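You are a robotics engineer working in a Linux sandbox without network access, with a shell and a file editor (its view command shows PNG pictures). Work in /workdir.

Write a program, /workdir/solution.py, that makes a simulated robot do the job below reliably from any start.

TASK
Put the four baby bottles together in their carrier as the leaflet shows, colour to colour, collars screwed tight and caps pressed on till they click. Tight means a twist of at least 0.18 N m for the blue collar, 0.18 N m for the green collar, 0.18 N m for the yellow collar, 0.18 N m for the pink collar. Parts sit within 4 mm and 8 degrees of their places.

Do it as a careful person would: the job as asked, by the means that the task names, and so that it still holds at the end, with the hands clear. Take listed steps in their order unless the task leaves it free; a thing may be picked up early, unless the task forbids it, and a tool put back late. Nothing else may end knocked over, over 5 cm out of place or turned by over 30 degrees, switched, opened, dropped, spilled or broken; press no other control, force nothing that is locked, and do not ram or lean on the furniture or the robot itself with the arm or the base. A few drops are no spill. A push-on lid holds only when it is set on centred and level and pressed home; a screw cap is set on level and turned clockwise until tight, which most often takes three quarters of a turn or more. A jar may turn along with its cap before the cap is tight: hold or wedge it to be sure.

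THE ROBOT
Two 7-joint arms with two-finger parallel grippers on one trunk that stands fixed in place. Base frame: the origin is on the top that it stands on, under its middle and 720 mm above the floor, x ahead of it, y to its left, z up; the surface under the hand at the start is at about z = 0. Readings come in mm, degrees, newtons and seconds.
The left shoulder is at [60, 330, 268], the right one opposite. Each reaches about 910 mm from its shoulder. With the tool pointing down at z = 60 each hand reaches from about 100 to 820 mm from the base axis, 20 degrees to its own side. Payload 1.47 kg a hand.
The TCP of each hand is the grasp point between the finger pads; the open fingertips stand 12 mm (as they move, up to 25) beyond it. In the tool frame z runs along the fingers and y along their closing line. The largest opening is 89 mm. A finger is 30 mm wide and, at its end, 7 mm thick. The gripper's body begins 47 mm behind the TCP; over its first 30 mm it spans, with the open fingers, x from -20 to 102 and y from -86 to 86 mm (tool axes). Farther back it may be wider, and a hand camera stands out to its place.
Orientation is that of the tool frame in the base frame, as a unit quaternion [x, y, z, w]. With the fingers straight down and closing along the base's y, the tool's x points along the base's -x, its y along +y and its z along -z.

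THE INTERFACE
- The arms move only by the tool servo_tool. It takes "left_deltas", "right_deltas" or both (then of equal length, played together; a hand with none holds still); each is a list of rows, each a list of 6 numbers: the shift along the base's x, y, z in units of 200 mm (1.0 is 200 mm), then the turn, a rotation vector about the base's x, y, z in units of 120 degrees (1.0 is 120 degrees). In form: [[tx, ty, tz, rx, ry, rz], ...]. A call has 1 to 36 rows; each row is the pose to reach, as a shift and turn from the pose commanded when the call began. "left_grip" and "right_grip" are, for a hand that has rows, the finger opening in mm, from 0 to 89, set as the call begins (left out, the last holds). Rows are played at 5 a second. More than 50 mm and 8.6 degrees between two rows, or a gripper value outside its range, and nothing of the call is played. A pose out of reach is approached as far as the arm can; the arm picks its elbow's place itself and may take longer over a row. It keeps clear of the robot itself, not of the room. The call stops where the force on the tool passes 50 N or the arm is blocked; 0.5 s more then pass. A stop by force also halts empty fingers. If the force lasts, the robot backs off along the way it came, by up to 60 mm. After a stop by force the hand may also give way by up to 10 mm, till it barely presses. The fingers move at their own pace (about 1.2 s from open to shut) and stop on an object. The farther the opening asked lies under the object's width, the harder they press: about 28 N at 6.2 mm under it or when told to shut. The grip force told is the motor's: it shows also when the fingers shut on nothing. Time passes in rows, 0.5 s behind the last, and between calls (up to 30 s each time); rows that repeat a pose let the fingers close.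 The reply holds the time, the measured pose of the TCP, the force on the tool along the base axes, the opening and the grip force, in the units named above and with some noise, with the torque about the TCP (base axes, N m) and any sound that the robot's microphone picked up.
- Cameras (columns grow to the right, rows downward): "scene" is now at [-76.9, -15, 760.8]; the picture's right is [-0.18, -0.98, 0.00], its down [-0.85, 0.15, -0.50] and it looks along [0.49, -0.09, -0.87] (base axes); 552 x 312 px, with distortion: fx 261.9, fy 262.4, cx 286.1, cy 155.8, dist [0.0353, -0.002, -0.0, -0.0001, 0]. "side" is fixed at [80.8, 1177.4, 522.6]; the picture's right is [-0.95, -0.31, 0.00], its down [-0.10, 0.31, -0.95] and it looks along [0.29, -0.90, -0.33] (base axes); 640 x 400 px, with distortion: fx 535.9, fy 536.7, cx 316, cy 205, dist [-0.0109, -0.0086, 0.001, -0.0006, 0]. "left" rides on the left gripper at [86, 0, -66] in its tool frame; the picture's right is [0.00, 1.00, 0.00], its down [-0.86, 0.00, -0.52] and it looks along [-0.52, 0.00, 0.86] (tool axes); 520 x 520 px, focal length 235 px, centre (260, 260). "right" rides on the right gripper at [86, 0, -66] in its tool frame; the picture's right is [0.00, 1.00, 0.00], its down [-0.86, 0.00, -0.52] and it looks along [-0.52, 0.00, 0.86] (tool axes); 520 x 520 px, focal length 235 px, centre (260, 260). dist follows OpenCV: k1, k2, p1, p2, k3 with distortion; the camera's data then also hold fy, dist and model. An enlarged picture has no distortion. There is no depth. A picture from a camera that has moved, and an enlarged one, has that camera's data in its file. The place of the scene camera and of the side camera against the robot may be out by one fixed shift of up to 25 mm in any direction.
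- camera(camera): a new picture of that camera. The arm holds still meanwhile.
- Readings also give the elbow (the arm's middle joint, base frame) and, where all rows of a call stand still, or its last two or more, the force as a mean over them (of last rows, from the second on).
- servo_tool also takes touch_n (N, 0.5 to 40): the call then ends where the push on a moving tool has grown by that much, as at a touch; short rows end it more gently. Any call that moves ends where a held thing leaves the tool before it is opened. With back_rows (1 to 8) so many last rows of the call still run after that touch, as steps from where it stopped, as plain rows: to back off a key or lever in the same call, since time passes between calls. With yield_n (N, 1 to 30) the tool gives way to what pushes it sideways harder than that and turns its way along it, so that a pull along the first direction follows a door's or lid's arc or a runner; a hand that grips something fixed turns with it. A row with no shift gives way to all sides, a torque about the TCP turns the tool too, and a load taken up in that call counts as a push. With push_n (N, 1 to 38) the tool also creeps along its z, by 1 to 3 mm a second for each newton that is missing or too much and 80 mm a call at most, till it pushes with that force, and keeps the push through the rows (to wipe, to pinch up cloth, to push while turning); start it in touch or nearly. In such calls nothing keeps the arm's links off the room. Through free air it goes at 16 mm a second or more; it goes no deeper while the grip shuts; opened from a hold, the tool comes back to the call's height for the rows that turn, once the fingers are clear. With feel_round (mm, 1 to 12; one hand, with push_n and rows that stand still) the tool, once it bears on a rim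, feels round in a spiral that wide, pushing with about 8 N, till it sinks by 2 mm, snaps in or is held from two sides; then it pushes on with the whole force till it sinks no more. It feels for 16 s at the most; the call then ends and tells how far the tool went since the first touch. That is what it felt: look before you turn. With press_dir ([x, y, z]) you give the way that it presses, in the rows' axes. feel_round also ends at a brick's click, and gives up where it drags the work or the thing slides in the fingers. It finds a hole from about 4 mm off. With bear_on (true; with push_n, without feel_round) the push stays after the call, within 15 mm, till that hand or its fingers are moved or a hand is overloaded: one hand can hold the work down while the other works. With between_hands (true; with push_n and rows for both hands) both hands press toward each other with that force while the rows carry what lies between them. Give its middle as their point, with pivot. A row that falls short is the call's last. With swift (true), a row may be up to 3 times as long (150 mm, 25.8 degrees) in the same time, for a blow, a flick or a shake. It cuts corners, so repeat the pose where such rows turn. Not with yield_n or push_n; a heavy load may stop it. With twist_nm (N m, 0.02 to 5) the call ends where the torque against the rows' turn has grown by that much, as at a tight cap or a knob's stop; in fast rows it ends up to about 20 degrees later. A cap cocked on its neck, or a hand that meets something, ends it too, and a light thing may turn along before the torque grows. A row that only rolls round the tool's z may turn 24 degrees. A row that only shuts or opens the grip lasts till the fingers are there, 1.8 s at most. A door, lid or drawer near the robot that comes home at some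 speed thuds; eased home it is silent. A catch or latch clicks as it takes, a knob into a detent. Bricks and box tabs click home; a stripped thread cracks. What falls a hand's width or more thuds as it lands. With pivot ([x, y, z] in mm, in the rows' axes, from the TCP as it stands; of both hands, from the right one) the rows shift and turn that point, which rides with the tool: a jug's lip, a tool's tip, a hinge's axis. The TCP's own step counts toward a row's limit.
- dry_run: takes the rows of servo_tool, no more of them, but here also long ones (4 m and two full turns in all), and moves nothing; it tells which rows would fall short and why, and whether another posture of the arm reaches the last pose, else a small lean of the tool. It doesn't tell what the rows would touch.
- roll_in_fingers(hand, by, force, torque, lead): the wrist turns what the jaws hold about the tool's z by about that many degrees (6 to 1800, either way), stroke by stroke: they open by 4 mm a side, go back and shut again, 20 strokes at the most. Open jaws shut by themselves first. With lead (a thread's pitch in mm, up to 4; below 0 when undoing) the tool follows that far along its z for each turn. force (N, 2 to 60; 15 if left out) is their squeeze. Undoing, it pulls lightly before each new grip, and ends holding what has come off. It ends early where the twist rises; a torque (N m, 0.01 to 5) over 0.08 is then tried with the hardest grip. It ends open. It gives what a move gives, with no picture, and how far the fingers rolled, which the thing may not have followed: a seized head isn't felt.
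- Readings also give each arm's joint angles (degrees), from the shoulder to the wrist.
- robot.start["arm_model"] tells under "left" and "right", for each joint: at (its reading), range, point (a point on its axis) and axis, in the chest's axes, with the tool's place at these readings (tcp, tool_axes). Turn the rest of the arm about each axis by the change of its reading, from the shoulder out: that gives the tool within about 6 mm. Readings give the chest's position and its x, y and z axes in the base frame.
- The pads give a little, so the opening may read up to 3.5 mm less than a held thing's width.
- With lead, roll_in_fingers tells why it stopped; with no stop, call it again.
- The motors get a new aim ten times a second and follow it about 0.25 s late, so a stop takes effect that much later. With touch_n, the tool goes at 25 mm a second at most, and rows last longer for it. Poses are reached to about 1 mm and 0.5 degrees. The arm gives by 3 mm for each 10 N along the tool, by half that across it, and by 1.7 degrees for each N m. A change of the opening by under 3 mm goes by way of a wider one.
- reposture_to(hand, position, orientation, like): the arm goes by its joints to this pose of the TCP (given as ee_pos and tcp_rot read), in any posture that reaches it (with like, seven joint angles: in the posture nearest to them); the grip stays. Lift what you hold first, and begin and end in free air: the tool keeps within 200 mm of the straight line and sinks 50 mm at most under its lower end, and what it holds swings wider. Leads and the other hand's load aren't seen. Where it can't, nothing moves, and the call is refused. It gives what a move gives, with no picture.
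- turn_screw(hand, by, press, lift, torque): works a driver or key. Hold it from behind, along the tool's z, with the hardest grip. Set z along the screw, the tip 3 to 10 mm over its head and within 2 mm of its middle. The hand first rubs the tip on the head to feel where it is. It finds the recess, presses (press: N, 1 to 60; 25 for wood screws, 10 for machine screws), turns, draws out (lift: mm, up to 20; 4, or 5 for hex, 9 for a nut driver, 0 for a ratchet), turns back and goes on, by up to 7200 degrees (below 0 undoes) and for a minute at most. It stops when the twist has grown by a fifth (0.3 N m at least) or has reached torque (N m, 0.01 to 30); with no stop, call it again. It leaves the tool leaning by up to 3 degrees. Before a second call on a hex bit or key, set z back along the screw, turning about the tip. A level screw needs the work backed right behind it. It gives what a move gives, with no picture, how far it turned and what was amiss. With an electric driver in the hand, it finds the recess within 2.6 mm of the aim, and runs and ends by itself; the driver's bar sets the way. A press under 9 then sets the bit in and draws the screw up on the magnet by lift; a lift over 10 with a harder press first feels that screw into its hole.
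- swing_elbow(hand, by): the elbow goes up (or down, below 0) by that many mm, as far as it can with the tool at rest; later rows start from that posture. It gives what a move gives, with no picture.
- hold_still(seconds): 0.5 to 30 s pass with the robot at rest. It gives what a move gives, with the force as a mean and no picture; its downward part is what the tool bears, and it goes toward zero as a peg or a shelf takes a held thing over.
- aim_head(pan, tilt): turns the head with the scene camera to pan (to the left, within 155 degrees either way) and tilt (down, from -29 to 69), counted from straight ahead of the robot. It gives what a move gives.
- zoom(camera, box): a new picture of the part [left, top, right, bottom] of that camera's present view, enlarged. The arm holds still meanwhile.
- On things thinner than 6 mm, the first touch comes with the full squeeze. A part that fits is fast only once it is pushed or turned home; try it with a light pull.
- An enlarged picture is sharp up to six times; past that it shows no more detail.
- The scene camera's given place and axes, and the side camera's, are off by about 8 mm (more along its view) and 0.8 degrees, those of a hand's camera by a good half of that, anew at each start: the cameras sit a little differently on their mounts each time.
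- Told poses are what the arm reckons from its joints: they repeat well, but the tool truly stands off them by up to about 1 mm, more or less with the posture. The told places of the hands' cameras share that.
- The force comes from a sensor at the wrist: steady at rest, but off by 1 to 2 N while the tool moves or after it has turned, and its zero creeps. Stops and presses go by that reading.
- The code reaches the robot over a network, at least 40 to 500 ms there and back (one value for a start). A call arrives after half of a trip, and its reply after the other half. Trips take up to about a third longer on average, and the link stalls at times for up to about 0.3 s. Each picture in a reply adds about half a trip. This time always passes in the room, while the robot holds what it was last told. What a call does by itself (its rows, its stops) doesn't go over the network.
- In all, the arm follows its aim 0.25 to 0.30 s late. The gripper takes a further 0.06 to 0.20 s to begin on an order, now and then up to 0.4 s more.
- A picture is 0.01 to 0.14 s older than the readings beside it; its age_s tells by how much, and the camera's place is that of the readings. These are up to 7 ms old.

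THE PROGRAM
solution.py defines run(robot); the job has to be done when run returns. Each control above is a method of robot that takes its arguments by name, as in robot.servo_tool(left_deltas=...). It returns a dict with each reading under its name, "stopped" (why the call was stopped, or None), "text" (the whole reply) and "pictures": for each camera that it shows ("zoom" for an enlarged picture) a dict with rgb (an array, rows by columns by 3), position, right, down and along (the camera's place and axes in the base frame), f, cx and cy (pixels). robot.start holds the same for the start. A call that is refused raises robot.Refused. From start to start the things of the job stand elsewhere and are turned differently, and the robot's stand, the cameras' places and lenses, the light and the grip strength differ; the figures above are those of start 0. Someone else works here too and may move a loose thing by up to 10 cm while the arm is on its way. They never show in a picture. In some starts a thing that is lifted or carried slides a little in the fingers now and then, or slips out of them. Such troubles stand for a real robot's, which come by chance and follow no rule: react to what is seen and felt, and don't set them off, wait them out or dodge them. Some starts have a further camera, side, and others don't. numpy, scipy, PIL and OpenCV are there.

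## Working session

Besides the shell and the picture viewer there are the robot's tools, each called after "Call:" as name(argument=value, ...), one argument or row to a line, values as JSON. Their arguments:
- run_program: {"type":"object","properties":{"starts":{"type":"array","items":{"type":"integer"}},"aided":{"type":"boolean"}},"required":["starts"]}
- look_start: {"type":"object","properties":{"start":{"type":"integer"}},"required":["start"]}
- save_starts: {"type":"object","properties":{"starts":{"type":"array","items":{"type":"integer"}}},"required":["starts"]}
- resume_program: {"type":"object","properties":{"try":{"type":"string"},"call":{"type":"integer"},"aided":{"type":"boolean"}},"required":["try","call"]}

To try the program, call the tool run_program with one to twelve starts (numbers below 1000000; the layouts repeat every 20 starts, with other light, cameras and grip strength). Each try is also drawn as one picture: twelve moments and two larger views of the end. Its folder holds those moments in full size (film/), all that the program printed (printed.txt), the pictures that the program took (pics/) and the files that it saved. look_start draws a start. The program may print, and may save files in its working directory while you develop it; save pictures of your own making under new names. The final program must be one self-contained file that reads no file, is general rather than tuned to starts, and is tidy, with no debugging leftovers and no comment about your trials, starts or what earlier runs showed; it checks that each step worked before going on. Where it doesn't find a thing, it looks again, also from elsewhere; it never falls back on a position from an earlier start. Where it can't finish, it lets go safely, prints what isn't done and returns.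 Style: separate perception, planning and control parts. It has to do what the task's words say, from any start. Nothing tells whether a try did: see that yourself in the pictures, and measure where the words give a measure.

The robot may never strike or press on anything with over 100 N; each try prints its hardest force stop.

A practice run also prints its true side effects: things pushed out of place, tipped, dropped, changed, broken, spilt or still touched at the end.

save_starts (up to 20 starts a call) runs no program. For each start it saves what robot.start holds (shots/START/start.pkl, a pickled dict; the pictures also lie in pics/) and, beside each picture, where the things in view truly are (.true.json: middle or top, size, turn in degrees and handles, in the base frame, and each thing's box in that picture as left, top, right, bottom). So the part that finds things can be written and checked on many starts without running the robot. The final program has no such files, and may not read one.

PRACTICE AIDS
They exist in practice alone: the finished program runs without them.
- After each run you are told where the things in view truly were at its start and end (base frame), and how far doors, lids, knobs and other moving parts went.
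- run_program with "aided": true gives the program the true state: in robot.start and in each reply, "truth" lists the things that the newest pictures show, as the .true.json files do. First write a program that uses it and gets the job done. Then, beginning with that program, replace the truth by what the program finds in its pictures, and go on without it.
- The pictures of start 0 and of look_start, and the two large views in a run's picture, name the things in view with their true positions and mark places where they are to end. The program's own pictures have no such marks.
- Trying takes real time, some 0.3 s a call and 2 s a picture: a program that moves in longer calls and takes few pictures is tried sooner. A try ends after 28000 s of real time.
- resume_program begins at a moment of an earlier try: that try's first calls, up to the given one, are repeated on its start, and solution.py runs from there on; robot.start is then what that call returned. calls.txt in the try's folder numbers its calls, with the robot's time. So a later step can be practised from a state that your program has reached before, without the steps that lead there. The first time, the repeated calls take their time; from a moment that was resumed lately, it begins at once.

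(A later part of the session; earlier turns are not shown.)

```bash
cd /workdir; sed -n '431,470p' runs/014_start0/log.txt | cut -c1-260
```

```text
#388 [626] tighten yellow
#390 [634]    r 36 {'right_grip': 58.0} [ 374.1 -109.9  200. ] [-16.  -0.   0.] F [0.0, 0.0, -0.4] Mz 0.01 w 57.7 q [ 156   25 -126  136   23   62 -148] 
#391 [635]    r 4 {} [ 373.9 -109.3  187.3] [ 5. -0. -0.] F [-0.1, 0.1, 0.1] Mz -0.01 w 57.7 q [ 159   23 -128  138   21   58 -167] 
#392 [638]    r 6 {'touch_n': 5} [ 374.1 -108.9  148.7] [5. 0. 0.] F [0.4, 0.3, -0.1] Mz 0.0 w 57.7 q [ 158   18 -124  141   19   51 -165] 
#393 [639]    r 1 {'right_grip': 0.0} [ 374.8 -108.8  150. ] [5. 0. 0.] F [0.4, -0.4, 2.6] Mz 0.01 w 26.3 q [ 158   18 -124  141   19   51 -165] 
#394 [641]    r 4 {'push_n': 20} [ 377.3 -108.1  150.4] [5. 0. 0.] F [-4.0, -1.7, 19.6] Mz -0.02 w 26.3 q [ 158   17 -124  140   18   51 -164] 
#395 [647]    r 17 {'push_n': 20, 'twist_nm': 0.32} [ 374.7 -109.1  150. ] [66. -0. -0.] F [-0.2, 1.1, 19.7] Mz 0.09 w 26.3 q [ 126   65 -106  136   62   82  102] 
#396 [648]    r 1 {'right_grip': 58.0} [ 374.7 -109.3  150.1] [66.  0. -0.] F [0.8, 0.2, -1.8] Mz -0.01 w 58.5 q [ 126   65 -106  136   62   83  102] 
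#397 [650]    r 2 {} [ 371.9 -110.   150.9] [65.  0. -0.] F [1.0, 0.5, -1.4] Mz 0.0 w 58.5 q [ 126   66 -106  136   62   83  103] 
#398 [657]    r 36 {} [ 374.6 -109.5  162. ] [-19.   0.   0.] F [0.3, 0.0, -0.7] Mz 0.0 w 58.5 q [ 156   21 -124  140   22   54 -144] 
#399 [659]    r 4 {} [ 374.2 -110.3  161.3] [ 5. -0.  0.] F [-0.1, 0.1, 0.0] Mz 0.01 w 58.5 q [ 161   19 -128  140   18   53 -164] 
#400 [660]    r 3 {'touch_n': 5} [ 374.2 -109.   151.2] [ 5. -0.  0.] F [0.0, -0.1, 0.4] Mz 0.0 w 58.5 q [ 160   17 -126  141   18   51 -164] 
#401 [662]    r 1 {'right_grip': 0.0} [ 374.2 -109.   151.2] [ 5. -0.  0.] F [0.0, -0.2, 0.7] Mz 0.0 w 26.6 q [ 160   17 -126  141   18   51 -164] 
#402 [663]    r 4 {'push_n': 37} [ 379.1 -106.4  151.5] [ 5. -0. -0.] F [-7.7, -4.2, 37.8] Mz -0.11 w 26.6 q [ 159   16 -125  140   17   50 -163] 
#403 [664]    r 17 {'push_n': 37, 'twist_nm': 0.32} [ 375.5 -108.8  149.8] [-39.  -0.  -0.] F [0.6, -0.4, 0.4] Mz 0.0 w 26.3 q [ 150   22 -117  140   25   53 -126] ['stopped in row 3 (right hand): the torque grew by the amount asked; the commanded pose is now 
#404 [666]    r 1 {'right_grip': 58.0} [ 375.5 -108.7  149.8] [-39.  -0.  -0.] F [0.7, 0.4, -0.9] Mz 0.0 w 58.5 q [ 150   22 -116  140   25   53 -126] 
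#405 [667]    r 2 {} [ 375.4 -108.5  161.6] [-39.  -0.  -0.] F [0.5, 0.3, -1.2] Mz -0.01 w 58.5 q [ 151   24 -118  139   25   55 -126] 
#406 [669]    r 7 {} [ 374.2 -109.5  161.8] [ 5.  0. -0.] F [0.0, -0.1, 0.1] Mz 0.0 w 58.5 q [ 159   20 -126  140   20   53 -166] 
#407 [670]    r 3 {'touch_n': 5} [ 374.5 -109.4  151.2] [ 5. -0.  0.] F [-0.3, -0.2, 0.2] Mz 0.01 w 58.5 q [ 158   18 -124  141   19   51 -165] 
#408 [672]    r 1 {'right_grip': 0.0} [ 374.5 -109.4  151.2] [ 5. -0.  0.] F [-0.2, -0.2, 0.4] Mz 0.01 w 26.3 q [ 158   18 -124  141   19   51 -165] 
#409 [673]    r 4 {'push_n': 37} [ 378.8 -106.6  151.2] [ 5. -0. -1.] F [-7.8, -4.5, 36.8] Mz 0.04 w 26.3 q [ 157   17 -123  140   18   50 -164] 
#410 [674]    r 17 {'push_n': 37, 'twist_nm': 0.32} [ 375.7 -108.6  149.9] [-35.  -1.   0.] F [-0.5, -0.4, 1.0] Mz 0.0 w 26.3 q [ 148   22 -115  140   25   54 -129] ['stops so far: 1, the hardest at 50 N', 'stopped in row 3 (right hand): the force on the tool 
#411 [676]    r 1 {'right_grip': 58.0} [ 375.8 -108.6  149.9] [-35.  -0.   0.] F [0.2, -0.1, -0.8] Mz 0.0 w 58.5 q [ 148   22 -115  140   25   53 -130] ['stops so far: 1, the hardest at 50 N']
#412 [677]    r 2 {} [ 375.5 -108.4  161.4] [-35.  -0.   0.] F [0.0, 0.5, -0.5] Mz 0.0 w 58.5 q [ 149   24 -117  139   26   56 -130] ['stops so far: 1, the hardest at 50 N']
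#413 [679]    r 7 {} [ 374.8 -109.8  162.5] [5. 0. 0.] F [0.1, 0.4, 0.0] Mz 0.0 w 58.5 q [ 158   20 -125  140   20   54 -166] ['stops so far: 1, the hardest at 50 N']
#414 [680]    r 3 {'touch_n': 5} [ 374.  -109.6  150.8] [ 5. -0. -0.] F [-0.2, -0.2, 0.2] Mz 0.0 w 58.5 q [ 157   19 -123  141   20   51 -166] ['stops so far: 1, the hardest at 50 N']
#415 [682]    r 1 {'right_grip': 0.0} [ 374.  -109.6  150.8] [ 5. -0. -0.] F [-0.6, 0.0, 0.5] Mz 0.0 w 26.3 q [ 157   19 -123  141   20   51 -166] ['stops so far: 1, the hardest at 50 N']
#416 [683]    r 4 {'push_n': 37} [ 378.4 -107.3  151. ] [ 5. -0. -1.] F [-9.5, -6.5, 39.7] Mz 0.04 w 26.3 q [ 156   18 -122  140   19   51 -165] ['stops so far: 1, the hardest at 50 N']
#417 [685]    r 17 {'push_n': 37, 'twist_nm': 0.32} [ 375.3 -109.2  149.8] [-41.  -0.  -0.] F [-0.7, -1.5, 0.2] Mz -0.02 w 26.6 q [ 146   24 -114  140   28   54 -126] ['stops so far: 1, the hardest at 50 N', 'stopped in row 3 (right hand): the torque grew by t
#418 [686]    r 1 {'right_grip': 58.0} [ 375.1 -109.1  149.7] [-41.   0.   0.] F [0.1, 0.0, -0.7] Mz 0.0 w 58.1 q [ 147   25 -114  140   28   54 -126] ['stops so far: 1, the hardest at 50 N']
#419 [687]    r 2 {} [ 374.9 -108.4  162.3] [-41.   0.   0.] F [0.1, 0.0, -1.2] Mz 0.0 w 58.1 q [ 148   26 -116  139   28   56 -126] ['stops so far: 1, the hardest at 50 N']
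#420 [689]    r 7 {} [ 374.5 -109.8  161.6] [ 5. -0. -0.] F [-0.4, -0.3, 0.5] Mz 0.0 w 58.1 q [ 156   21 -124  140   21   54 -167] ['stops so far: 1, the hardest at 50 N']
#421 [690]    r 3 {'touch_n': 5} [ 374.7 -109.   150.5] [ 5. -0. -0.] F [-0.3, -0.2, 0.2] Mz -0.01 w 58.1 q [ 156   19 -122  141   21   51 -166] ['stops so far: 1, the hardest at 50 N']
#422 [692]    r 1 {'right_grip': 0.0} [ 374.7 -109.1  150.4] [ 5. -0. -0.] F [-0.1, 0.0, 0.4] Mz -0.01 w 26.3 q [ 156   19 -122  141   21   51 -166] ['stops so far: 1, the hardest at 50 N']
#423 [694]    r 4 {'push_n': 37} [ 378.4 -108.3  150.7] [ 5. -0. -0.] F [-9.5, -6.3, 38.9] Mz 0.07 w 26.3 q [ 154   18 -121  140   20   51 -166] ['stops so far: 1, the hardest at 50 N']
#424 [695]    r 17 {'push_n': 37, 'twist_nm': 0.32} [ 374.1 -109.5  149.9] [-44.  -0.  -0.] F [-0.2, -0.2, 0.6] Mz 0.01 w 26.6 q [ 145   26 -113  140   30   55 -124] ['stops so far: 1, the hardest at 50 N', 'stopped in row 4 (right hand): the torque grew by th
#425 [697]    r 1 {'right_grip': 58.0} [ 374.1 -109.4  149.9] [-44.  -0.  -0.] F [0.0, 0.4, -0.7] Mz -0.01 w 58.1 q [ 145   26 -112  140   30   55 -124] ['stops so far: 1, the hardest at 50 N']
#426 [698]    r 2 {} [ 374.  -109.4  162.3] [-44.  -0.  -0.] F [0.6, 0.4, -1.0] Mz 0.0 w 58.1 q [ 146   28 -115  139   30   58 -125] ['stops so far: 1, the hardest at 50 N']
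#427 [700]    r 8 {} [ 374.9 -109.9  161.4] [ 5.  0. -0.] F [-0.1, 0.0, -0.2] Mz 0.0 w 58.1 q [ 156   21 -123  140   22   54 -167] ['stops so far: 1, the hardest at 50 N']
#428 [701]    r 3 {'touch_n': 5} [ 374.4 -108.7  151.1] [5. 0. 0.] F [0.0, -0.3, -0.1] Mz 0.01 w 58.1 q [ 155   19 -121  140   21   52 -167] ['stops so far: 1, the hardest at 50 N']
```

```bash
cd /workdir; cat src/shapes.txt; sed -n '336,357p' runs/014_start0/log.txt | cut -c1-230; ls runs/014_start0
```

```text
SHAPES = {
    "bottle": Shape([(23.5, 0), (25.5, 3), (25.5, 76.5), (24.0, 76.5), (24.0, 79), (22.6, 84), (17.0, 93.5), (17.2, 110)],
                    painted=(0, 76.5), top_bore=15.3, foot_bore=20.5, bare=GLASS),
    "teat": Shape([(12.1, 0), (14.5, 3), (14.5, 7), (17.5, 7), (17.5, 10), (13.2, 10), (13.2, 19), (11.6, 24), (8.8, 27.3),
                   (5.7, 29.3), (4.9, 35), (5.7, 38.5), (5.0, 41.3), (1.5, 43.7)]),
    "collar": Shape([(24.7, 0), (24.7, 12), (21.6, 12), (21.6, 17.9), (20.5, 19)], top_bore=14.4, foot_bore=20.0),
    "cap": Shape([(24.8, 0), (24.9, 26.4), (22.2, 38), (16.0, 46)], foot_bore=22.0),
}
WELL = Shape([(31.0, 0), (31.0, 8.3), (31.0, 19.1), (31.0, 22)], painted=(8.3, 19.1), top_bore=28.4)
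#311 [471]    r 3 {} [371.8  48.8 209.3] [81.  0. -0.] F [0.8, 0.1, -2.5] Mz -0.02 w 57.7 q [ 77   6 -27 114   3  61 148] 
#311 [471] search [] [371.2  48.4 143.8]
#311 [471] search -> [] green cap [504.7 443.8  22.1] t0.1 ERR [-0.3 -0.2 -0.9] tilt 0
#311 [471] next_transfer -> right green collar [ 362.5 -617.3    8.5] t0.9 ERR [-0.5 -0.3 -1.5] tilt 0 lean 10 cost 0.1 open 63 goal [373.2 -30.1 121.5] t0
#313 [477]    r 23 {'right_grip': 63.0} [ 358.9 -607.9   90.5] [108.   0.   9.] F [0.9, 0.7, -2.3] Mz -0.04 w 62.9 q [ 47 -47 -86 142 -69  58  79] 
#314 [477]   zoom 78
#315 [477]   camera 79
#315 [477] sight 0.85 green collar [ 363.  -617.4    9.3] t0.3 ERR [ 0.  -0.4 -0.7] tilt 0 moved [ 0.5 -0.1  0.8]
#316 [478]    r 2 {} [ 360.1 -609.2   81.1] [108.  -0.  10.] F [0.7, 0.5, -2.4] Mz -0.04 w 62.9 q [ 48 -46 -89 142 -71  56  81] 
#317 [481]    r 8 {'touch_n': 5} [ 363.8 -617.2   26.7] [108.  -0.  10.] F [0.3, 0.1, -0.3] Mz 0.0 w 62.9 q [  58  -48 -102  140  -80   50   85] 
#318 [483]    r 1 {'right_grip': 0.0} [ 363.7 -617.2   26.7] [108.  -0.  10.] F [-0.1, -0.2, -0.1] Mz 0.01 w 48.8 q [  58  -48 -102  140  -80   50   85] 
#319 [484]    r 3 {} [ 363.4 -617.7   52.4] [107.  -0.  10.] F [-0.3, 0.1, -0.5] Mz 0.01 w 48.8 q [ 54 -47 -96 141 -76  53  83] 
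#321 [491]    r 29 {} [373.6 -29.5 197.3] [-135.   -0.   10.] F [0.2, 0.0, -0.7] Mz 0.01 w 48.8 q [120 -36 -69 135 -43  56  30] 
#322 [491]   zoom 80
#322 [491] examine_held -> 0.55/94 origin [-5.  -0.4 27.2] lean 10.0 roll -0.2 green collar [373.2 -29.3 179.2] t0.3 ERR [ 0.2  0.7 -0.8] tilt 0
#322 [491] examine_seat -> 0.56 carrier [373.1 -69.3  -0. ] 89.9 green bottle [373.6 -29.8  63. ] t0.0 ERR [ 0.6  1.2 -0. ] tilt 0
#323 [492]    r 2 {} [374.3 -30.8 192.1] [-135.   -0.   10.] F [-0.2, 0.0, -0.4] Mz 0.0 w 48.8 q [120 -35 -70 135 -42  56  30] 
#324 [495]    r 12 {'touch_n': 5} [374.3 -29.6 139. ] [-135.   -0.   10.] F [-0.2, -0.4, 3.6] Mz 0.01 w 48.8 q [126 -32 -80 139 -46  45  32] 
#325 [497]    r 1 {'right_grip': 63.0} [374.4 -29.6 139. ] [-135.   -0.   10.] F [0.0, 0.1, -0.4] Mz 0.01 w 62.9 q [126 -32 -80 139 -46  45  32] 
#326 [498]    r 3 {} [365.4 -37.8 201.3] [-135.   -0.   10.] F [0.3, 0.0, -0.6] Mz 0.01 w 62.9 q [116 -37 -65 136 -42  57  31] 
#327 [498]   zoom 81
#327 [498] check_seated -> 0.77/124 off [-0.5 -0.6 -0.4] green collar [373.2 -30.5 121.1] t0.7 ERR [ 0.2  0.5 -0.9] tilt 0
calls.txt
film
film.png
fits.pkl
log.txt
pics
printed.txt
solution.py
```

```bash
cd /workdir; grep -n "next_transfer\|MISHAP\|tighten\|  dry" runs/014_start3/log.txt | cut -c1-200 | head -70
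```

```text
42:#49 [56] next_transfer -> left pink bottle [370.4 434.4  62.9] t0.6 ERR [ 0.4  1.4 -0.1] tilt 0 lean 0 cost 0.0 open 48 goal [373.8 -89.4  63. ] t0
52:#59 [86] MISHAP the pink bottle is not in the fingers, which stand at 0 mm
65:#68 [102] next_transfer -> left blue bottle [482.9 121.1  56.3] t0.5 ERR [-21.1  -4.9   1.3] tilt 0 lean 0 cost 0.0 open 48 goal [480. 540.  55.] t0
72:#74 [118] next_transfer -> left blue bottle [501.  131.5  57.8] t19.3 ERR [-3.   5.5  2.8] tilt 0 lean 0 cost 0.2 open 48 goal [480. 540.  55.] t0
89:#89 [150] next_transfer -> left pink bottle [455.2 146.8  24.3] t86.0 ERR [ 0.2  1.8 -1.7] tilt 90 lean 62 cost 0.5 open 65 goal [576. 372.  55.] t0
107:#105 [182] next_transfer -> left pink bottle [576.3 372.2  56.4] t0.1 ERR [  0.3   2.2 -38.6] tilt 1 lean 0 cost 0.0 open 48 goal [373.8 -89.4  63. ] t0
127:#121 [207] next_transfer -> left yellow bottle [461.3 398.4  62.4] t5.0 ERR [ 1.3  3.4 -0.6] tilt 0 lean 0 cost 0.0 open 48 goal [373.4  -9.3  63. ] t0
147:#137 [232] next_transfer -> right green bottle [484.4  -2.2  54.9] t0.2 ERR [ 1.4 -0.2 -0.1] tilt 0 lean 0 cost 0.0 open 48 goal [373.   70.5  63. ] t0
168:#155 [260] next_transfer -> left blue bottle [499.6 546.8  54.9] t1.8 ERR [-0.4  0.8 -0.1] tilt 0 lean 0 cost 0.0 open 48 goal [373.4 151.   63.1] t0
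180:#167 [282] MISHAP the blue bottle is not in the fingers, which stand at 0 mm
188:#172 [286] next_transfer -> left blue bottle [458.7 387.7  56.9] t0.7 ERR [-1.3  2.7 -6.1] tilt 0 lean 0 cost 0.0 open 48 goal [373.4 151.   63.1] t0
233:#210 [329] MISHAP the bottle does not go into its place on the blue bottle
245:#219 [342] next_transfer -> right blue bottle [ 480.4 -108.7   59.9] t0.1 ERR [  0.4   1.3 -35.1] tilt 3 lean 0 cost 0.0 open 48 goal [373.1 150.4  63.1] t0
252:#225 [352] next_transfer -> right blue bottle [ 484.5 -120.6   59.7] t6.2 ERR [-0.5 -1.6  4.7] tilt 0 lean 0 cost 0.0 open 48 goal [373.1 150.4  63.1] t0
261:#234 [364]   dry right hand would fall short: row 12, 13, 14, 15 (row 12: joint 1 at its end (1 is at the shoulder); short by 25.0 mm and 2.0 degrees; another posture of the arm reaches the last p
262:#235 [364]   dry right hand would fall short: row 14, 15, 16, 17 (row 14: joint 1 at its end (1 is at the shoulder); short by 13.0 mm and 1.0 degrees; another posture of the arm reaches the last p
280:#249 [383] next_transfer -> left teat [271.3 178.5  20.6] t4.6 ERR [ 0.3 -0.5 -1.4] tilt 0 lean 0 cost 0.5 open 40 goal [374.9 -88.8 132.8] t0
301:#267 [414] next_transfer -> right teat [163.7 170.8  19.2] t95.1 ERR [32.7  9.8 -2.8] tilt 0 lean 90 cost 4.2 open 49 goal [192.   12.   17.5] t90
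303:#270 [423]   dry right hand would fall short: row 35 (row 35: the arm would meet the robot's body; short by 12.0 mm and 0.0 degrees; another posture of the arm reaches the last pose)
304:#271 [423]   dry right hand would fall short: row 35 (row 35: the arm would meet the robot's body; short by 12.0 mm and 0.0 degrees; another posture of the arm reaches the last pose)
305:#272 [423]   dry right hand would fall short: row 35 (row 35: the arm would meet the robot's body; short by 12.0 mm and 0.0 degrees; another posture of the arm reaches the last pose)
320:#284 [448] next_transfer -> left teat [467.8 261.3  27.5] t12.6 ERR [ 1.8 -0.7 -2.5] tilt 0 lean 0 cost 0.2 open 40 goal [373.1  -9.6 132.9] t0
343:#303 [474] next_transfer -> left teat [131.2 161.3  20.5] t1.0 ERR [ 0.2  0.3 -1.5] tilt 0 lean -20 cost 0.4 open 40 goal [373.1  70.9 132.9] t0
362:#319 [499] next_transfer -> left teat [615.7 329.7  21.9] t0.4 ERR [-0.3  0.7 -0.1] tilt 0 lean -20 cost 0.3 open 40 goal [373.  151.  132.9] t0
403:#353 [544] next_transfer -> right yellow collar [256.6 -89.4   9.5] t1.2 ERR [ 1.6 -0.4 -0.5] tilt 0 lean 0 cost 0.1 open 63 goal [168.  -12.    9.5] t0
420:#370 [572] next_transfer -> right green cap [ 419.2 -220.3   29.3] t1.0 ERR [ 1.2  0.7 -1.7] tilt 0 lean 0 cost 0.0 open 64 goal [ 480. -132.   23.] t0
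436:#385 [594] next_transfer -> right green collar [ 447.3 -311.9   16.5] t0.8 ERR [ 1.3  1.1 -1.5] tilt 0 lean 0 cost 0.0 open 63 goal [264.  -12.    9.5] t0
452:#400 [619] next_transfer -> None
453:#400 [619] MISHAP there is no way to take the blue collar
458:#402 [621] next_transfer -> None
459:#402 [621] MISHAP there is no way to take the blue collar
464:#404 [624] next_transfer -> None
465:#404 [624] MISHAP there is no way to take the green collar
470:#406 [626] next_transfer -> None
471:#406 [626] MISHAP there is no way to take the green collar
476:#408 [629] next_transfer -> None
477:#408 [629] MISHAP there is no way to take the yellow collar
482:#410 [631] next_transfer -> None
483:#410 [631] MISHAP there is no way to take the yellow collar
488:#412 [634] next_transfer -> right pink collar [ 602.3 -287.3   10.3] t1.1 ERR [1.3 1.7 0.3] tilt 0 lean 0 cost 0.1 open 63 goal [373.9 -89.4 121.5] t0
528:#446 [682] tighten pink
552:#470 [744] MISHAP the right hand did not get through: out of reach
557:#472 [747] tighten pink
595:#510 [838] MISHAP the right hand did not get through: out of reach
600:#512 [840] next_transfer -> None
601:#512 [840] MISHAP there is no way to take the blue collar
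606:#514 [842] next_transfer -> None
607:#514 [842] MISHAP there is no way to take the blue collar
612:#516 [845] next_transfer -> None
613:#516 [845] MISHAP there is no way to take the green collar
618:#518 [847] next_transfer -> None
619:#518 [847] MISHAP there is no way to take the green collar
624:#520 [850] next_transfer -> None
625:#520 [850] MISHAP there is no way to take the yellow collar
630:#522 [852] next_transfer -> None
631:#522 [852] MISHAP there is no way to take the yellow collar
634:#524 [855] MISHAP the right hand did not get through: out of reach
637:#524 [855] tighten pink
688:#575 [952] MISHAP the right hand did not get through: out of reach
693:#577 [955] tighten pink
724:#608 [1022] MISHAP the right hand did not get through: out of reach
729:#610 [1024] next_transfer -> None
730:#610 [1024] MISHAP there is no way to take the blue collar
735:#612 [1027] next_transfer -> None
736:#612 [1027] MISHAP there is no way to take the blue collar
741:#614 [1029] next_transfer -> None
742:#614 [1029] MISHAP there is no way to take the green collar
747:#616 [1032] next_transfer -> None
748:#616 [1032] MISHAP there is no way to take the green collar
753:#618 [1034] next_transfer -> None
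```

```bash
cd /workdir; sed -n '44,75p;172,246p' runs/014_start3/log.txt | sed -e 's/ q \[[^]]*\]//' | cut -c1-200
```

```text
#52 [73]   zoom 22
#53 [73]   camera 23
#53 [73] sight 0.64 pink bottle [369.6 433.1  62.9] t0.0 ERR [-0.4  0.1 -0.1] tilt 0 moved [-0.8 -1.3 -0.1]
#54 [75]    l 2 {} [369.6 433.4 182.6] [-155.   -0.   -0.] F [-0.3, -0.2, 0.0] Mz 0.01 w 48.4 
#55 [78]    l 8 {'touch_n': 5} [369.4 433.5 128. ] [-155.   -0.   -0.] F [0.1, 0.0, 0.0] Mz 0.0 w 48.4 
#56 [79]    l 1 {'left_grip': 0.0} [369.4 433.4 128. ] [-155.    0.    0.] F [-0.2, 0.1, 0.1] Mz 0.0 w 36.0 
#57 [80]    l 3 {} [369.6 433.5 152.6] [-155.    0.    0.] F [0.1, 0.1, -0.7] Mz -0.01 w 36.0 
#59 [86]    l 24 {} [391.9 -24.1 168.2] [128.  -0.  -0.] F [-1.5, -1.0, 0.1] Mz -0.02 w 0.0 ['stopped in row 22 (left hand): the held thing left the tool; the commanded pose is now the measured one']
#59 [86] MISHAP the pink bottle is not in the fingers, which stand at 0 mm
#60 [88]    l 1 {'left_grip': 46.21816595050939} [394.2 -21.6 168.2] [128.  -0.  -0.] F [0.1, 0.3, -0.2] Mz -0.02 w 46.0 
#61 [89]    l 3 {} [394.7 -21.1 233.4] [128.  -0.  -0.] F [0.2, 0.2, -0.2] Mz 0.0 w 46.0 
#61 [89] search [('bottle', 'pink')] [391.9 -24.1 168.2]
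#63 [94]    l 20 {} [179.2 559.1 350.1] [-118.   -0.   -0.] F [0.3, 0.3, -0.1] Mz -0.01 w 46.0 
#65 [99]    r 20 {'right_grip': 88.0} [421.    3.4 250.3] [-138.   -0.   -0.] F [-7.7, -6.2, 1.6] Mz 0.0 w 88.8 
#66 [99]   camera 24
#66 [99] _find -> 1 views, gone [] 0.76 pink bottle [455.2 146.8  24.3] t86.0 ERR [ 0.2  1.8 -1.7] tilt 90
#66 [99] search -> [] pink bottle [455.2 146.8  24.3] t86.0 ERR [ 0.2  1.8 -1.7] tilt 90
#67 [101]    r 1 {'right_grip': 88.8} [421.    3.3 250.1] [-138.   -0.   -0.] F [-7.9, -6.1, 1.6] Mz 0.0 w 88.8 
#68 [102]    r 3 {} [421.4   3.  315.6] [-138.   -0.    0.] F [-7.9, -6.2, 1.5] Mz 0.0 w 88.8 
#68 [102] search [] [421.    3.4 250.3]
#68 [102] search -> [] pink bottle [455.2 146.8  24.3] t86.0 ERR [ 0.2  1.8 -1.7] tilt 90
#68 [102] next_transfer -> left blue bottle [482.9 121.1  56.3] t0.5 ERR [-21.1  -4.9   1.3] tilt 0 lean 0 cost 0.0 open 48 goal [480. 540.  55.] t0
#70 [114]    r 19 {} [ 179.6 -560.   349.4] [118.   0.  -0.] F [-7.4, -5.7, 1.4] Mz -0.01 w 88.8 
#72 [118]    l 18 {'left_grip': 48.0} [482.5 121.4 185.7] [158.  -0.   0.] F [0.2, 0.1, -0.2] Mz 0.0 w 48.0 
#73 [118]   zoom 25
#74 [118]   camera 26
#74 [118] sight 0.17 blue bottle [487.9 128.1  57.2] t1.5 ERR [-16.1   2.1   2.2] tilt 0 moved [5.  7.1 0.9]
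#74 [118] _find -> 2 views, gone ['blue bottle'] 0.76 blue bottle [501.  131.5  57.8] t19.3 ERR [-3.   5.5  2.8] tilt 0
#74 [118] next_transfer -> left blue bottle [501.  131.5  57.8] t19.3 ERR [-3.   5.5  2.8] tilt 0 lean 0 cost 0.2 open 48 goal [480. 540.  55.] t0
#76 [129]    l 8 {'left_grip': 48.0} [522.7  95.1 179.8] [121.   0. -19.] F [0.1, 0.3, -0.2] Mz 0.0 w 48.0 
#77 [129]   zoom 27
#78 [129]   camera 28
#161 [270]   camera 46
#161 [270] sight 0.39 blue bottle [499.7 546.2  55.6] t0.1 ERR [-0.3  0.2  0.6] tilt 0 moved [ 0.1 -0.7  0.6]
#161 [270] _find -> 2 views, gone ['blue bottle'] 
#162 [272]    l 2 {} [498.8 546.5 175.7] [-151.   -0.    0.] F [-0.2, -0.2, 0.2] Mz 0.01 w 48.0 
#163 [275]    l 8 {'touch_n': 5} [500.  546.6 120.9] [-151.    0.   -0.] F [-0.1, 0.1, -0.2] Mz 0.02 w 48.0 
#164 [276]    l 1 {'left_grip': 0.0} [499.8 546.6 120.7] [-151.    0.   -0.] F [-0.1, 0.1, 0.0] Mz 0.02 w 34.8 
#165 [278]    l 3 {} [499.9 546.6 145.4] [-151.    0.   -0.] F [-0.2, 0.0, -0.8] Mz 0.0 w 34.8 
#167 [282]    l 19 {} [426.  284.8 159.8] [174.  -0.   0.] F [-0.6, -0.5, -0.7] Mz 0.01 w 0.0 ['stopped in row 14 (left hand): the held thing left the tool; the commanded pose is now the measured one'
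#167 [282] MISHAP the blue bottle is not in the fingers, which stand at 0 mm
#168 [283]    l 1 {'left_grip': 46.21816595050939} [426.4 286.1 159.8] [174.  -0.   0.] F [-0.1, 0.0, -0.2] Mz 0.01 w 46.4 
#169 [285]    l 3 {} [426.1 285.9 224.9] [174.  -0.   0.] F [0.0, -0.1, -0.4] Mz 0.01 w 46.4 
#169 [285] search [('bottle', 'blue')] [426.  284.8 159.8]
#171 [286]    l 3 {'left_grip': 88.0} [466.3 279.5 250. ] [173.  -0.  -0.] F [0.1, -0.1, -0.1] Mz 0.01 w 88.3 
#172 [286]   camera 47
#172 [286] _find -> 1 views, gone [] 0.53 blue bottle [458.7 387.7  56.9] t0.7 ERR [-1.3  2.7 -6.1] tilt 0
#172 [286] search -> [] blue bottle [458.7 387.7  56.9] t0.7 ERR [-1.3  2.7 -6.1] tilt 0
#172 [286] next_transfer -> left blue bottle [458.7 387.7  56.9] t0.7 ERR [-1.3  2.7 -6.1] tilt 0 lean 0 cost 0.0 open 48 goal [373.4 151.   63.1] t0
#174 [289]    l 5 {'left_grip': 48.0} [456.2 389.2 187. ] [-166.    1.    1.] F [-0.2, 0.1, -0.1] Mz 0.01 w 48.4 
#175 [289]   zoom 48
#176 [289]   camera 49
#176 [289] sight 0.47 blue bottle [460.2 385.1  63.3] t0.1 ERR [0.2 0.1 0.3] tilt 0 moved [ 1.5 -2.6  6.3]
#176 [289] _find -> 2 views, gone ['blue bottle'] 0.48 blue bottle [459.  384.7  58.3] t0.6 ERR [-1.  -0.3 -4.7] tilt 0
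#177 [292]    l 2 {} [459.3 384.2 177.7] [-166.    0.    0.] F [-0.1, 0.0, -0.1] Mz 0.02 w 48.4 
#178 [295]    l 8 {'touch_n': 5} [459.2 384.8 123.7] [-166.   -0.   -0.] F [0.2, -0.1, 0.1] Mz -0.01 w 48.4 
#179 [297]    l 1 {'left_grip': 0.0} [459.7 385.  124.8] [-166.    0.    0.] F [0.3, -0.3, 2.5] Mz -0.01 w 35.2 
#180 [298]    l 3 {} [459.2 384.9 148.5] [-166.   -0.   -0.] F [0.1, 0.0, -0.5] Mz -0.01 w 35.2 
#182 [302]    l 12 {} [373.1 151.  170.2] [150.   0.  -0.] F [0.1, -0.1, -0.4] Mz 0.0 w 35.2 
#183 [302]   zoom 50
#183 [302] examine_held -> 0.58/123 origin [ -4.1  -1.6 116.2] lean 3.1 roll 1.1 blue bottle [371.9 152.2 108.9] t3.6 ERR [-2.1  2.2 -0.1] tilt 0
#183 [302] examine_seat -> 0.45 carrier [373.1  30.4   0. ] 90.1 [372.8 150.4   8.1]
#184 [303]    l 2 {} [371.5 152.2 160.7] [150.   1.   3.] F [0.1, -0.1, -0.4] Mz -0.01 w 35.2 
#185 [305]    l 9 {'touch_n': 5} [371.2 152.2 144.9] [150.   1.   3.] F [-0.2, 0.5, -0.3] Mz 0.0 w 35.2 ["stopped in row 5 (left hand): the force on the tool changed by as much as was asked; the comma
#186 [306]    l 2 {} [372.2 152.4 166.9] [150.   1.   3.] F [0.0, -0.1, -0.5] Mz 0.0 w 35.2 
#188 [307]    l 2 {} [370.7 151.4 166.5] [150.   1.   3.] F [-0.1, 0.1, -0.3] Mz 0.0 w 35.2 
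#189 [307]   zoom 51
#189 [307] examine_held -> 0.60/120 origin [ -4.9  -1.6 114.9] lean 3.9 roll 1.2 blue bottle [372.3 149.6 106.5] t0.7 ERR [-1.7  1.6  1.5] tilt 3
#189 [307] examine_seat -> 0.37 carrier [372.8  30.3   0. ] 90.1 [372.7 150.3   8.1]
#190 [309]    l 2 {} [371.2 152.6 159.4] [150.   1.   3.] F [0.2, 0.2, -0.5] Mz 0.0 w 35.2 
#191 [311]    l 9 {'touch_n': 5} [371.  152.6 145. ] [150.   1.   4.] F [0.1, 0.3, 0.6] Mz 0.01 w 35.2 ["stopped in row 5 (left hand): the force on the tool changed by as much as was asked; the comman
#192 [312]    l 2 {} [369.6 153.1 165.1] [150.   1.   4.] F [0.1, 0.0, -0.5] Mz -0.01 w 35.2 
#194 [313]    l 2 {} [370.9 152.3 164.8] [150.   1.   4.] F [0.0, -0.2, -0.7] Mz -0.01 w 35.2 
#195 [313]   zoom 52
#195 [313] examine_held -> 0.59/120 origin [ -4.9  -1.6 115. ] lean 3.9 roll 1.2 blue bottle [373.  150.  104.7] t0.1 ERR [-1.   2.   1.7] tilt 4
#195 [313] examine_seat -> 0.35 carrier [373.4  30.6   0. ] 90.1 [373.2 150.6   8.1]
#196 [315]    l 2 {} [371.  152.7 160.5] [150.   1.   4.] F [-0.1, 0.0, -0.5] Mz 0.0 w 35.2 
#197 [316]    l 9 {'touch_n': 5} [371.9 152.8 145.3] [150.   1.   4.] F [-0.3, -0.1, 0.8] Mz 0.0 w 35.2 ["stopped in row 5 (left hand): the force on the tool changed by as much as was asked; the comma
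#198 [318]    l 2 {} [369.9 152.4 165.1] [150.   1.   4.] F [-0.1, 0.1, -0.4] Mz -0.01 w 35.2 
#200 [319]    l 2 {} [371.1 153.6 164.7] [150.   1.   4.] F [-0.1, 0.0, -0.5] Mz -0.01 w 35.2 
#201 [319]   zoom 53
#201 [319] examine_held -> 0.60/120 origin [ -4.9  -1.4 114.9] lean 3.9 roll 1.1 blue bottle [373.  151.4 104.7] t0.3 ERR [-2.   1.4  1.7] tilt 3
#201 [319] examine_seat -> 0.38 carrier [373.   30.6   0. ] 90.1 [372.9 150.6   8.1]
#202 [320]    l 2 {} [370.9 152.4 160.1] [150.   1.   4.] F [0.0, -0.1, -0.4] Mz 0.01 w 35.2 
#203 [322]    l 9 {'touch_n': 5} [371.4 152.2 145.4] [150.   1.   4.] F [-0.2, 0.0, 0.7] Mz 0.0 w 35.2 ["stopped in row 5 (left hand): the force on the tool changed by as much as was asked; the comman
#204 [323]    l 2 {} [370.  152.8 165.1] [150.   1.   4.] F [0.1, -0.1, -0.7] Mz 0.01 w 35.2 
#206 [325]    l 2 {} [371.3 152.9 164.7] [150.   1.   3.] F [-0.1, 0.0, -0.5] Mz -0.01 w 35.2 
#207 [325]   zoom 54
#207 [325] examine_held -> 0.59/120 origin [ -5.4  -1.6 114.9] lean 4.2 roll 1.2 blue bottle [372.8 150.9 104.7] t0.8 ERR [-1.2  1.9  1.7] tilt 3
#207 [325] examine_seat -> 0.36 carrier [373.2  30.4   0. ] 90.1 [373.1 150.4   8.1]
#208 [326]    l 2 {} [370.6 152.8 160.1] [150.   1.   5.] F [0.0, 0.0, -0.6] Mz -0.01 w 35.2 
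#209 [328]    l 9 {'touch_n': 5} [370.5 152.6 145. ] [150.   1.   4.] F [-1.0, 0.8, 0.7] Mz -0.01 w 35.2 ["stopped in row 5 (left hand): the force on the tool changed by as much as was asked; the comm
#210 [329]    l 2 {} [371.1 152.8 165.2] [150.   1.   5.] F [-0.1, 0.0, -0.7] Mz -0.02 w 35.2 
#210 [329] MISHAP the bottle does not go into its place on the blue bottle
#212 [334]    l 19 {} [ 477.6 -105.2  156.8] [135.   1.   4.] F [0.1, 0.0, -0.5] Mz 0.0 w 35.2 
#213 [334]   zoom 55
#213 [334] examine_held -> 0.58/121 origin [-10.5  -3.1 113.6] lean 8.7 roll 2.7 blue bottle [ 478.9 -107.    97.5] t4.8 ERR [-1.1  3.   2.5] tilt 3
#214 [335]    l 2 {} [ 477.1 -101.9  133. ] [135.   3.   8.] F [0.1, 0.0, -0.9] Mz 0.0 w 35.2 
#215 [338]    l 10 {'touch_n': 3} [ 477.2 -102.3  118.8] [135.   3.   9.] F [0.2, -0.1, 0.3] Mz 0.01 w 35.2 ["stopped in row 8 (left hand): the force on the tool changed by as much as was asked; the c
#216 [339]    l 1 {'left_grip': 48.0} [ 477.  -102.1  118.6] [135.   3.   9.] F [0.0, 0.1, -0.1] Mz 0.0 w 47.5 
#217 [340]    l 3 {} [472.4 -92.2 182.7] [135.   3.   9.] F [0.0, -0.1, 0.0] Mz 0.0 w 47.5 
#218 [341]    l 1 {'left_grip': 47.5} [472.2 -92.2 182.4] [135.   3.   9.] F [0.1, -0.2, -0.2] Mz 0.0 w 47.5 
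#219 [342]    l 3 {} [467.4 -83.4 247.2] [135.   3.   9.] F [-0.1, 0.1, -0.1] Mz 0.02 w 47.5 
#219 [342] search [] [472.4 -92.2 182.7]
#219 [342] search -> [] blue bottle [ 480.4 -108.7   59.9] t0.1 ERR [  0.4   1.3 -35.1] tilt 3
#219 [342] next_transfer -> right blue bottle [ 480.4 -108.7   59.9] t0.1 ERR [  0.4   1.3 -35.1] tilt 3 lean 0 cost 0.0 open 48 goal [373.1 150.4  63.1] t0
#221 [348]    l 22 {} [179.6 560.1 350. ] [-118.    0.   -0.] F [0.1, 0.1, -0.2] Mz -0.01 w 47.5 
```

```bash
cd /workdir; cat src/b_fit.py; ls exp runs/014_start3/pics | head -80
```

```text
# ======================================================================================
# Perception
# ======================================================================================


def soft_step(x, width):
    return np.clip(0.5 + x / (2 * width), 0, 1)


def tones(rgb):
    """Log brightness, redness and yellowness of each pixel."""
    r, g, b = np.log(cv2.GaussianBlur(rgb.astype(np.float32), (0, 0), 0.6) + 6).transpose(2, 0, 1)
    return np.dstack([(r + g + b) / 3, r - g, (r + g) / 2 - b])


def wood_tone(pictures):
    """The table's colour in a camera's pictures, against which all other colours are judged."""
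    chroma = np.concatenate([tones(p["rgb"])[:300:3, ::3, 1:].reshape(-1, 2) for p in pictures])
    red, yellow = chroma.T
    return np.median(chroma[(red > 0.1) & (red < 0.55) & (yellow > 0.25) & (yellow < 0.95)], 0)


def paint_shares(tone):
    """How surely each pixel has each paint or is glass, from its hue against the wood's; last, its lightness."""
    light, red, yellow = tone.transpose(2, 0, 1)
    off_grey = red - 0.52 * yellow
    rich = soft_step(yellow - 0.19, 0.1)
    reddish = soft_step(red - 0.17 * yellow + 0.005, 0.04)
    return np.dstack([
        soft_step(-0.6 * red - 0.8 * yellow - 0.69, 0.13) * soft_step(-yellow - 0.5, 0.08),
        soft_step(-off_grey - 0.22, 0.12) * soft_step(yellow + 0.5, 0.08) * soft_step(-red - 0.2, 0.06),
        rich * (1 - reddish) * soft_step(red + 0.25, 0.05),
        soft_step(off_grey - 0.19, 0.1) * soft_step(-yellow - 0.02, 0.07),
        rich * reddish * soft_step(0.12 + 0.3 * yellow - red, 0.05),
        soft_step(-yellow - 0.22, 0.08) * soft_step(yellow + 0.85, 0.1) * soft_step(0.16 - np.abs(off_grey), 0.05),
        light / 0.6]).astype(np.float32)


def camera_axes(picture):
    return Rotation.from_matrix(np.array([picture["right"], picture["down"], picture["along"]]).T).as_matrix()


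class Lens:
    """One hand's camera: how it rides on the tool, how far it is off that, and its colour cast."""

    def __init__(self, picture, tool):
        position, rotation = tool
        self.place = (np.array(picture["position"]) - position) @ rotation
        self.axes = rotation.T @ camera_axes(picture)
        self.focal, self.width = picture["f"], len(picture["rgb"])
        self.error = np.zeros(6)
        self.wood = wood_tone([picture])

    def on(self, tool):
        """The camera's place and axes for a pose of the tool."""
        position, rotation = tool
        eye = position + rotation @ (self.place + self.axes @ self.error[:3])
        return eye, rotation @ self.axes @ Rotation.from_rotvec(self.error[3:]).as_matrix()

    def frame(self, tool, points):
        """The square of the picture that holds the points."""
        eye, axes = self.on(tool)
        local = (points - eye) @ axes
        pixels = np.clip(self.width / 2 + self.focal * local[:, :2] / np.maximum(local[:, 2:], 1), 0, self.width)
        half = max(np.ptp(pixels, axis=0).max(), self.width / 6) / 2
        middle = np.clip((pixels.min(0) + pixels.max(0)) / 2, half, self.width - half)
        return [*map(float, middle - half), *map(float, middle + half)]


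class View:
    """A picture from a hand camera, with the means to go between it and the room."""

    def __init__(self, picture, lens, tcp, opening):
        self.picture, self.lens, self.opening = picture, lens, opening
        self.tool = (np.array(tcp, float), camera_axes(picture) @ lens.axes.T)
        self.focal = picture["f"]
        self.centre = np.array([picture["cx"], picture["cy"]]) - 0.5
        self.extent = np.array(picture["rgb"].shape[1::-1])
        self.recolour()
        self.remount()

    def recolour(self):
        """Take over the lens's present colour cast."""
        self.tones = tones(self.picture["rgb"])
        self.tones[..., 1:] -= self.lens.wood
        self.paints = paint_shares(self.tones)

    def remount(self):
        """Take over the lens's present correction."""
        self.eye, self.axes = self.lens.on(self.tool)
        self.open = self._unobstructed()

    def _unobstructed(self):
        mask = np.ones(self.extent[::-1], np.uint8)
        position, rotation = self.tool
        pick = np.array(np.meshgrid([0, 1], [0, 1], [0, 1])).reshape(3, -1).T
        for low, high in gripper_boxes(self.opening)[:-3]:
            corners = np.where(pick, high + 0.7, low - 0.7) @ rotation.T + position
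            if self.depth(corners).min() > 3:
                hull = cv2.convexHull(np.clip(self.project(corners), -2e4, 2e4).astype(np.int32))
                cv2.fillConvexPoly(mask, hull, 0)
        return mask

    def depth(self, points):
        return (points - self.eye) @ self.axes[:, 2]

    def project(self, points):
        local = (points - self.eye) @ self.axes
        depth = local[..., 2:]
        return np.where(depth > 1, self.centre + self.focal * local[..., :2] / np.maximum(depth, 1), -1e4)

    def sample(self, image, pixels, smooth=True):
        grid = pixels.reshape(-1, pixels.shape[-2], 2).astype(np.float32)
        mode = cv2.INTER_LINEAR if smooth else cv2.INTER_NEAREST
        return cv2.remap(image, grid, None, mode).reshape(pixels.shape[:-1] + image.shape[2:])

    def sees(self, points):
        return self.sample(self.open, self.project(points), smooth=False) > 0


@dataclass
class Scan:
    """How much like each predicted edge the picture looks, at a row of offsets across it."""
    view: View
    points: np.ndarray
    gradients: np.ndarray
    offsets: np.ndarray
    response: np.ndarray
    paint: np.ndarray
    contrast: np.ndarray
    inside: np.ndarray

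    REACH = 9
    BAND = 2


def scan_edges(view, body, others, step):
    """Search the picture across the body's visible edges, in steps of so many mm."""
    distance = np.linalg.norm(body.middle - view.eye)
    if view.depth(body.middle) < 0.3 * distance:
        return None
    reliance = np.clip(step, 0.3, 1.0)
    step = max(step, 0.6 * view.depth(body.middle) / view.focal)
    edges = body.edges(view.eye, float(np.clip(np.round(2.5 * step), 2.5, 5.0)))
    edges = edges[view.sees(edges.points)]
    edges = edges[~blocked(edges.points, view.eye, others)]
    if len(edges.points) < 8:
        return None
    pixels = view.project(edges.points)
    across = unit(view.project(edges.points + 0.1 * edges.tangents) - pixels)[:, ::-1] * [1, -1]
    inward = ((view.project(edges.points + 0.1 * edges.inward) - pixels) * across).sum(1)
    across *= np.where(inward > 0, -1, 1)[:, None]
    local = (edges.points - view.eye) @ view.axes
    gradients = np.c_[across, -(across * local[:, :2]).sum(1) / local[:, 2]] @ view.axes.T
    ticks = np.arange(-Scan.REACH - Scan.BAND, Scan.REACH + Scan.BAND + 1) * step
    line = pixels[:, None] + (across * view.focal / local[:, 2:])[:, None] * ticks[:, None]

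    def jump(values):
        count, band = 2 * Scan.REACH + 1, Scan.BAND
        return sum(values[:, k:k + count] - values[:, band + 1 + k:band + 1 + k + count] for k in range(band)) / band

    painted = (edges.paint != UNPAINTED) & (edges.paint != GLASS)
    share = np.take_along_axis(view.sample(view.paints, line), edges.paint[:, None, None], 2)[..., 0]
    contrast = np.clip(jump(share), -1, 1) * painted[:, None]
    change = np.linalg.norm(jump(view.sample(view.tones, line)) * [1.0, 2.0, 1.6], axis=2)
    change = change / (change + 0.1 + 0.15 * min(step, 1.0))
    inside = ndimage.uniform_filter1d(share, 3, axis=1)[:, :2 * Scan.REACH + 1].clip(0, 1)
    trust = painted[:, None] * reliance
    response = trust * (change * (0.25 + 0.75 * inside) + 0.8 * contrast) + (1 - trust) * 0.7 * change
    clear = ndimage.minimum_filter1d(view.sample(view.open, line, smooth=False), 2 * Scan.BAND + 1, axis=1)
    response = np.maximum(response, 0) * clear[:, Scan.BAND:-Scan.BAND]
    return Scan(view, edges.points, gradients, ticks[Scan.BAND:-Scan.BAND], response, edges.paint, contrast, inside)


def match_edges(scan, expected, window):
    """The offset of the best edge near the expected one, and the weight it deserves."""
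    step = scan.offsets[1] - scan.offsets[0]
    nearness = np.exp(-0.5 * ((scan.offsets - expected[:, None]) / (window * step)) ** 2)
    padded = np.pad(scan.response, ((0, 0), (1, 1)), constant_values=np.inf)
    peaks = (scan.response >= padded[:, :-2]) & (scan.response > padded[:, 2:])
    rating = scan.response * peaks * nearness
    best = np.clip(rating.argmax(1), 1, len(scan.offsets) - 2)
    rows = np.arange(len(best))
    before, peak, after = (scan.response[rows, best + k] for k in (-1, 0, 1))
    found = scan.offsets[best] + step * np.clip(0.5 * (after - before) / (2 * peak - before - after + 1e-6), -1, 1)
    weight = np.minimum(rating[rows, best], 0.8) / (1 + ((found - expected) / (0.5 * window * step)) ** 2)
    return found, weight / (2.5 * step) ** 2


def solve_edges(scans, jacobians, stiffness, pull):
    """The small motion that lays the predicted edges on the seen ones, against a Gaussian prior."""
    motion = np.zeros(len(pull))
    for window in (7, 5, 3.5, 2.5, 2, 2):
        normal, target = stiffness.copy(), stiffness @ pull
        for scan, jacobian in zip(scans, jacobians):
            found, weight = match_edges(scan, jacobian @ motion, window)
            normal += (jacobian.T * weight) @ jacobian
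            target += (jacobian.T * weight) @ found
        motion = np.linalg.solve(normal, target)
    return motion


def motion_jacobian(scan, pivot):
    return np.c_[scan.gradients, np.cross(scan.points - pivot, scan.gradients)]


def looseness(shift, turn, frame=np.eye(3)):
    """A prior's stiffness from how far (mm, degrees) a body may be off along and about frame's axes."""
    stiffness = np.zeros((6, 6))
    stiffness[:3, :3] = frame / np.broadcast_to(shift, 3) ** 2 @ frame.T
    stiffness[3:, 3:] = frame / np.radians(np.broadcast_to(turn, 3)) ** 2 @ frame.T
    return stiffness


def nudged(body, motion):
    """The body after a small shift and a turn about its middle."""
    rotation = Rotation.from_rotvec(motion[3:]).as_matrix()
    return body.moved(rotation, body.middle + motion[:3] - rotation @ body.middle)


def fit_body(views, body, others, stiffness, steps):
    """Move the body till its edges lie on those in the pictures, searching ever more finely."""
    total = np.zeros(6)
    for step in steps:
        scans = [s for s in (scan_edges(v, body, others, step) for v in views) if s]
        if not scans:
            break
        motion = solve_edges(scans, [motion_jacobian(s, body.middle) for s in scans], stiffness, -total)
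        body = nudged(body, motion)
        total += motion
    return body

exp:
ba.py
cal.py
col.py
dbg.py
dbg2.py
e1.py
e2.py
e3.py
e4.py
e5.py
fing.py
fingers_class.txt
h.py
kin.py
lib.py
modes.py
prof.py
prof2.py
prof3.py
prof4.py
shape0.py
t_find.py
t_plan.py
tf.sh
tp.sh
v1.py
v10.py
v11.py
v12.py
v13.py
v2.py
v3.py
v4.py
v5.py
v5b.py
v6.py
v7.py
v8.py
v9.py
wellfit.py

runs/014_start3/pics:
000_left.json
000_left.png
000_right.json
000_right.png
000_scene.json
000_scene.png
000_side.json
000_side.png
006_right.json
006_right.png
007_zoom.json
007_zoom.png
011_right.json
011_right.png
014_right.json
014_right.png
018_right.json
018_right.png
019_zoom.json
019_zoom.png
022_right.json
022_right.png
023_zoom.json
023_zoom.png
027_right.json
027_right.png
028_zoom.json
028_zoom.png
034_left.json
034_left.png
035_zoom.json
035_zoom.png
038_left.json
038_left.png
039_zoom.json
039_zoom.png
043_left.json
```

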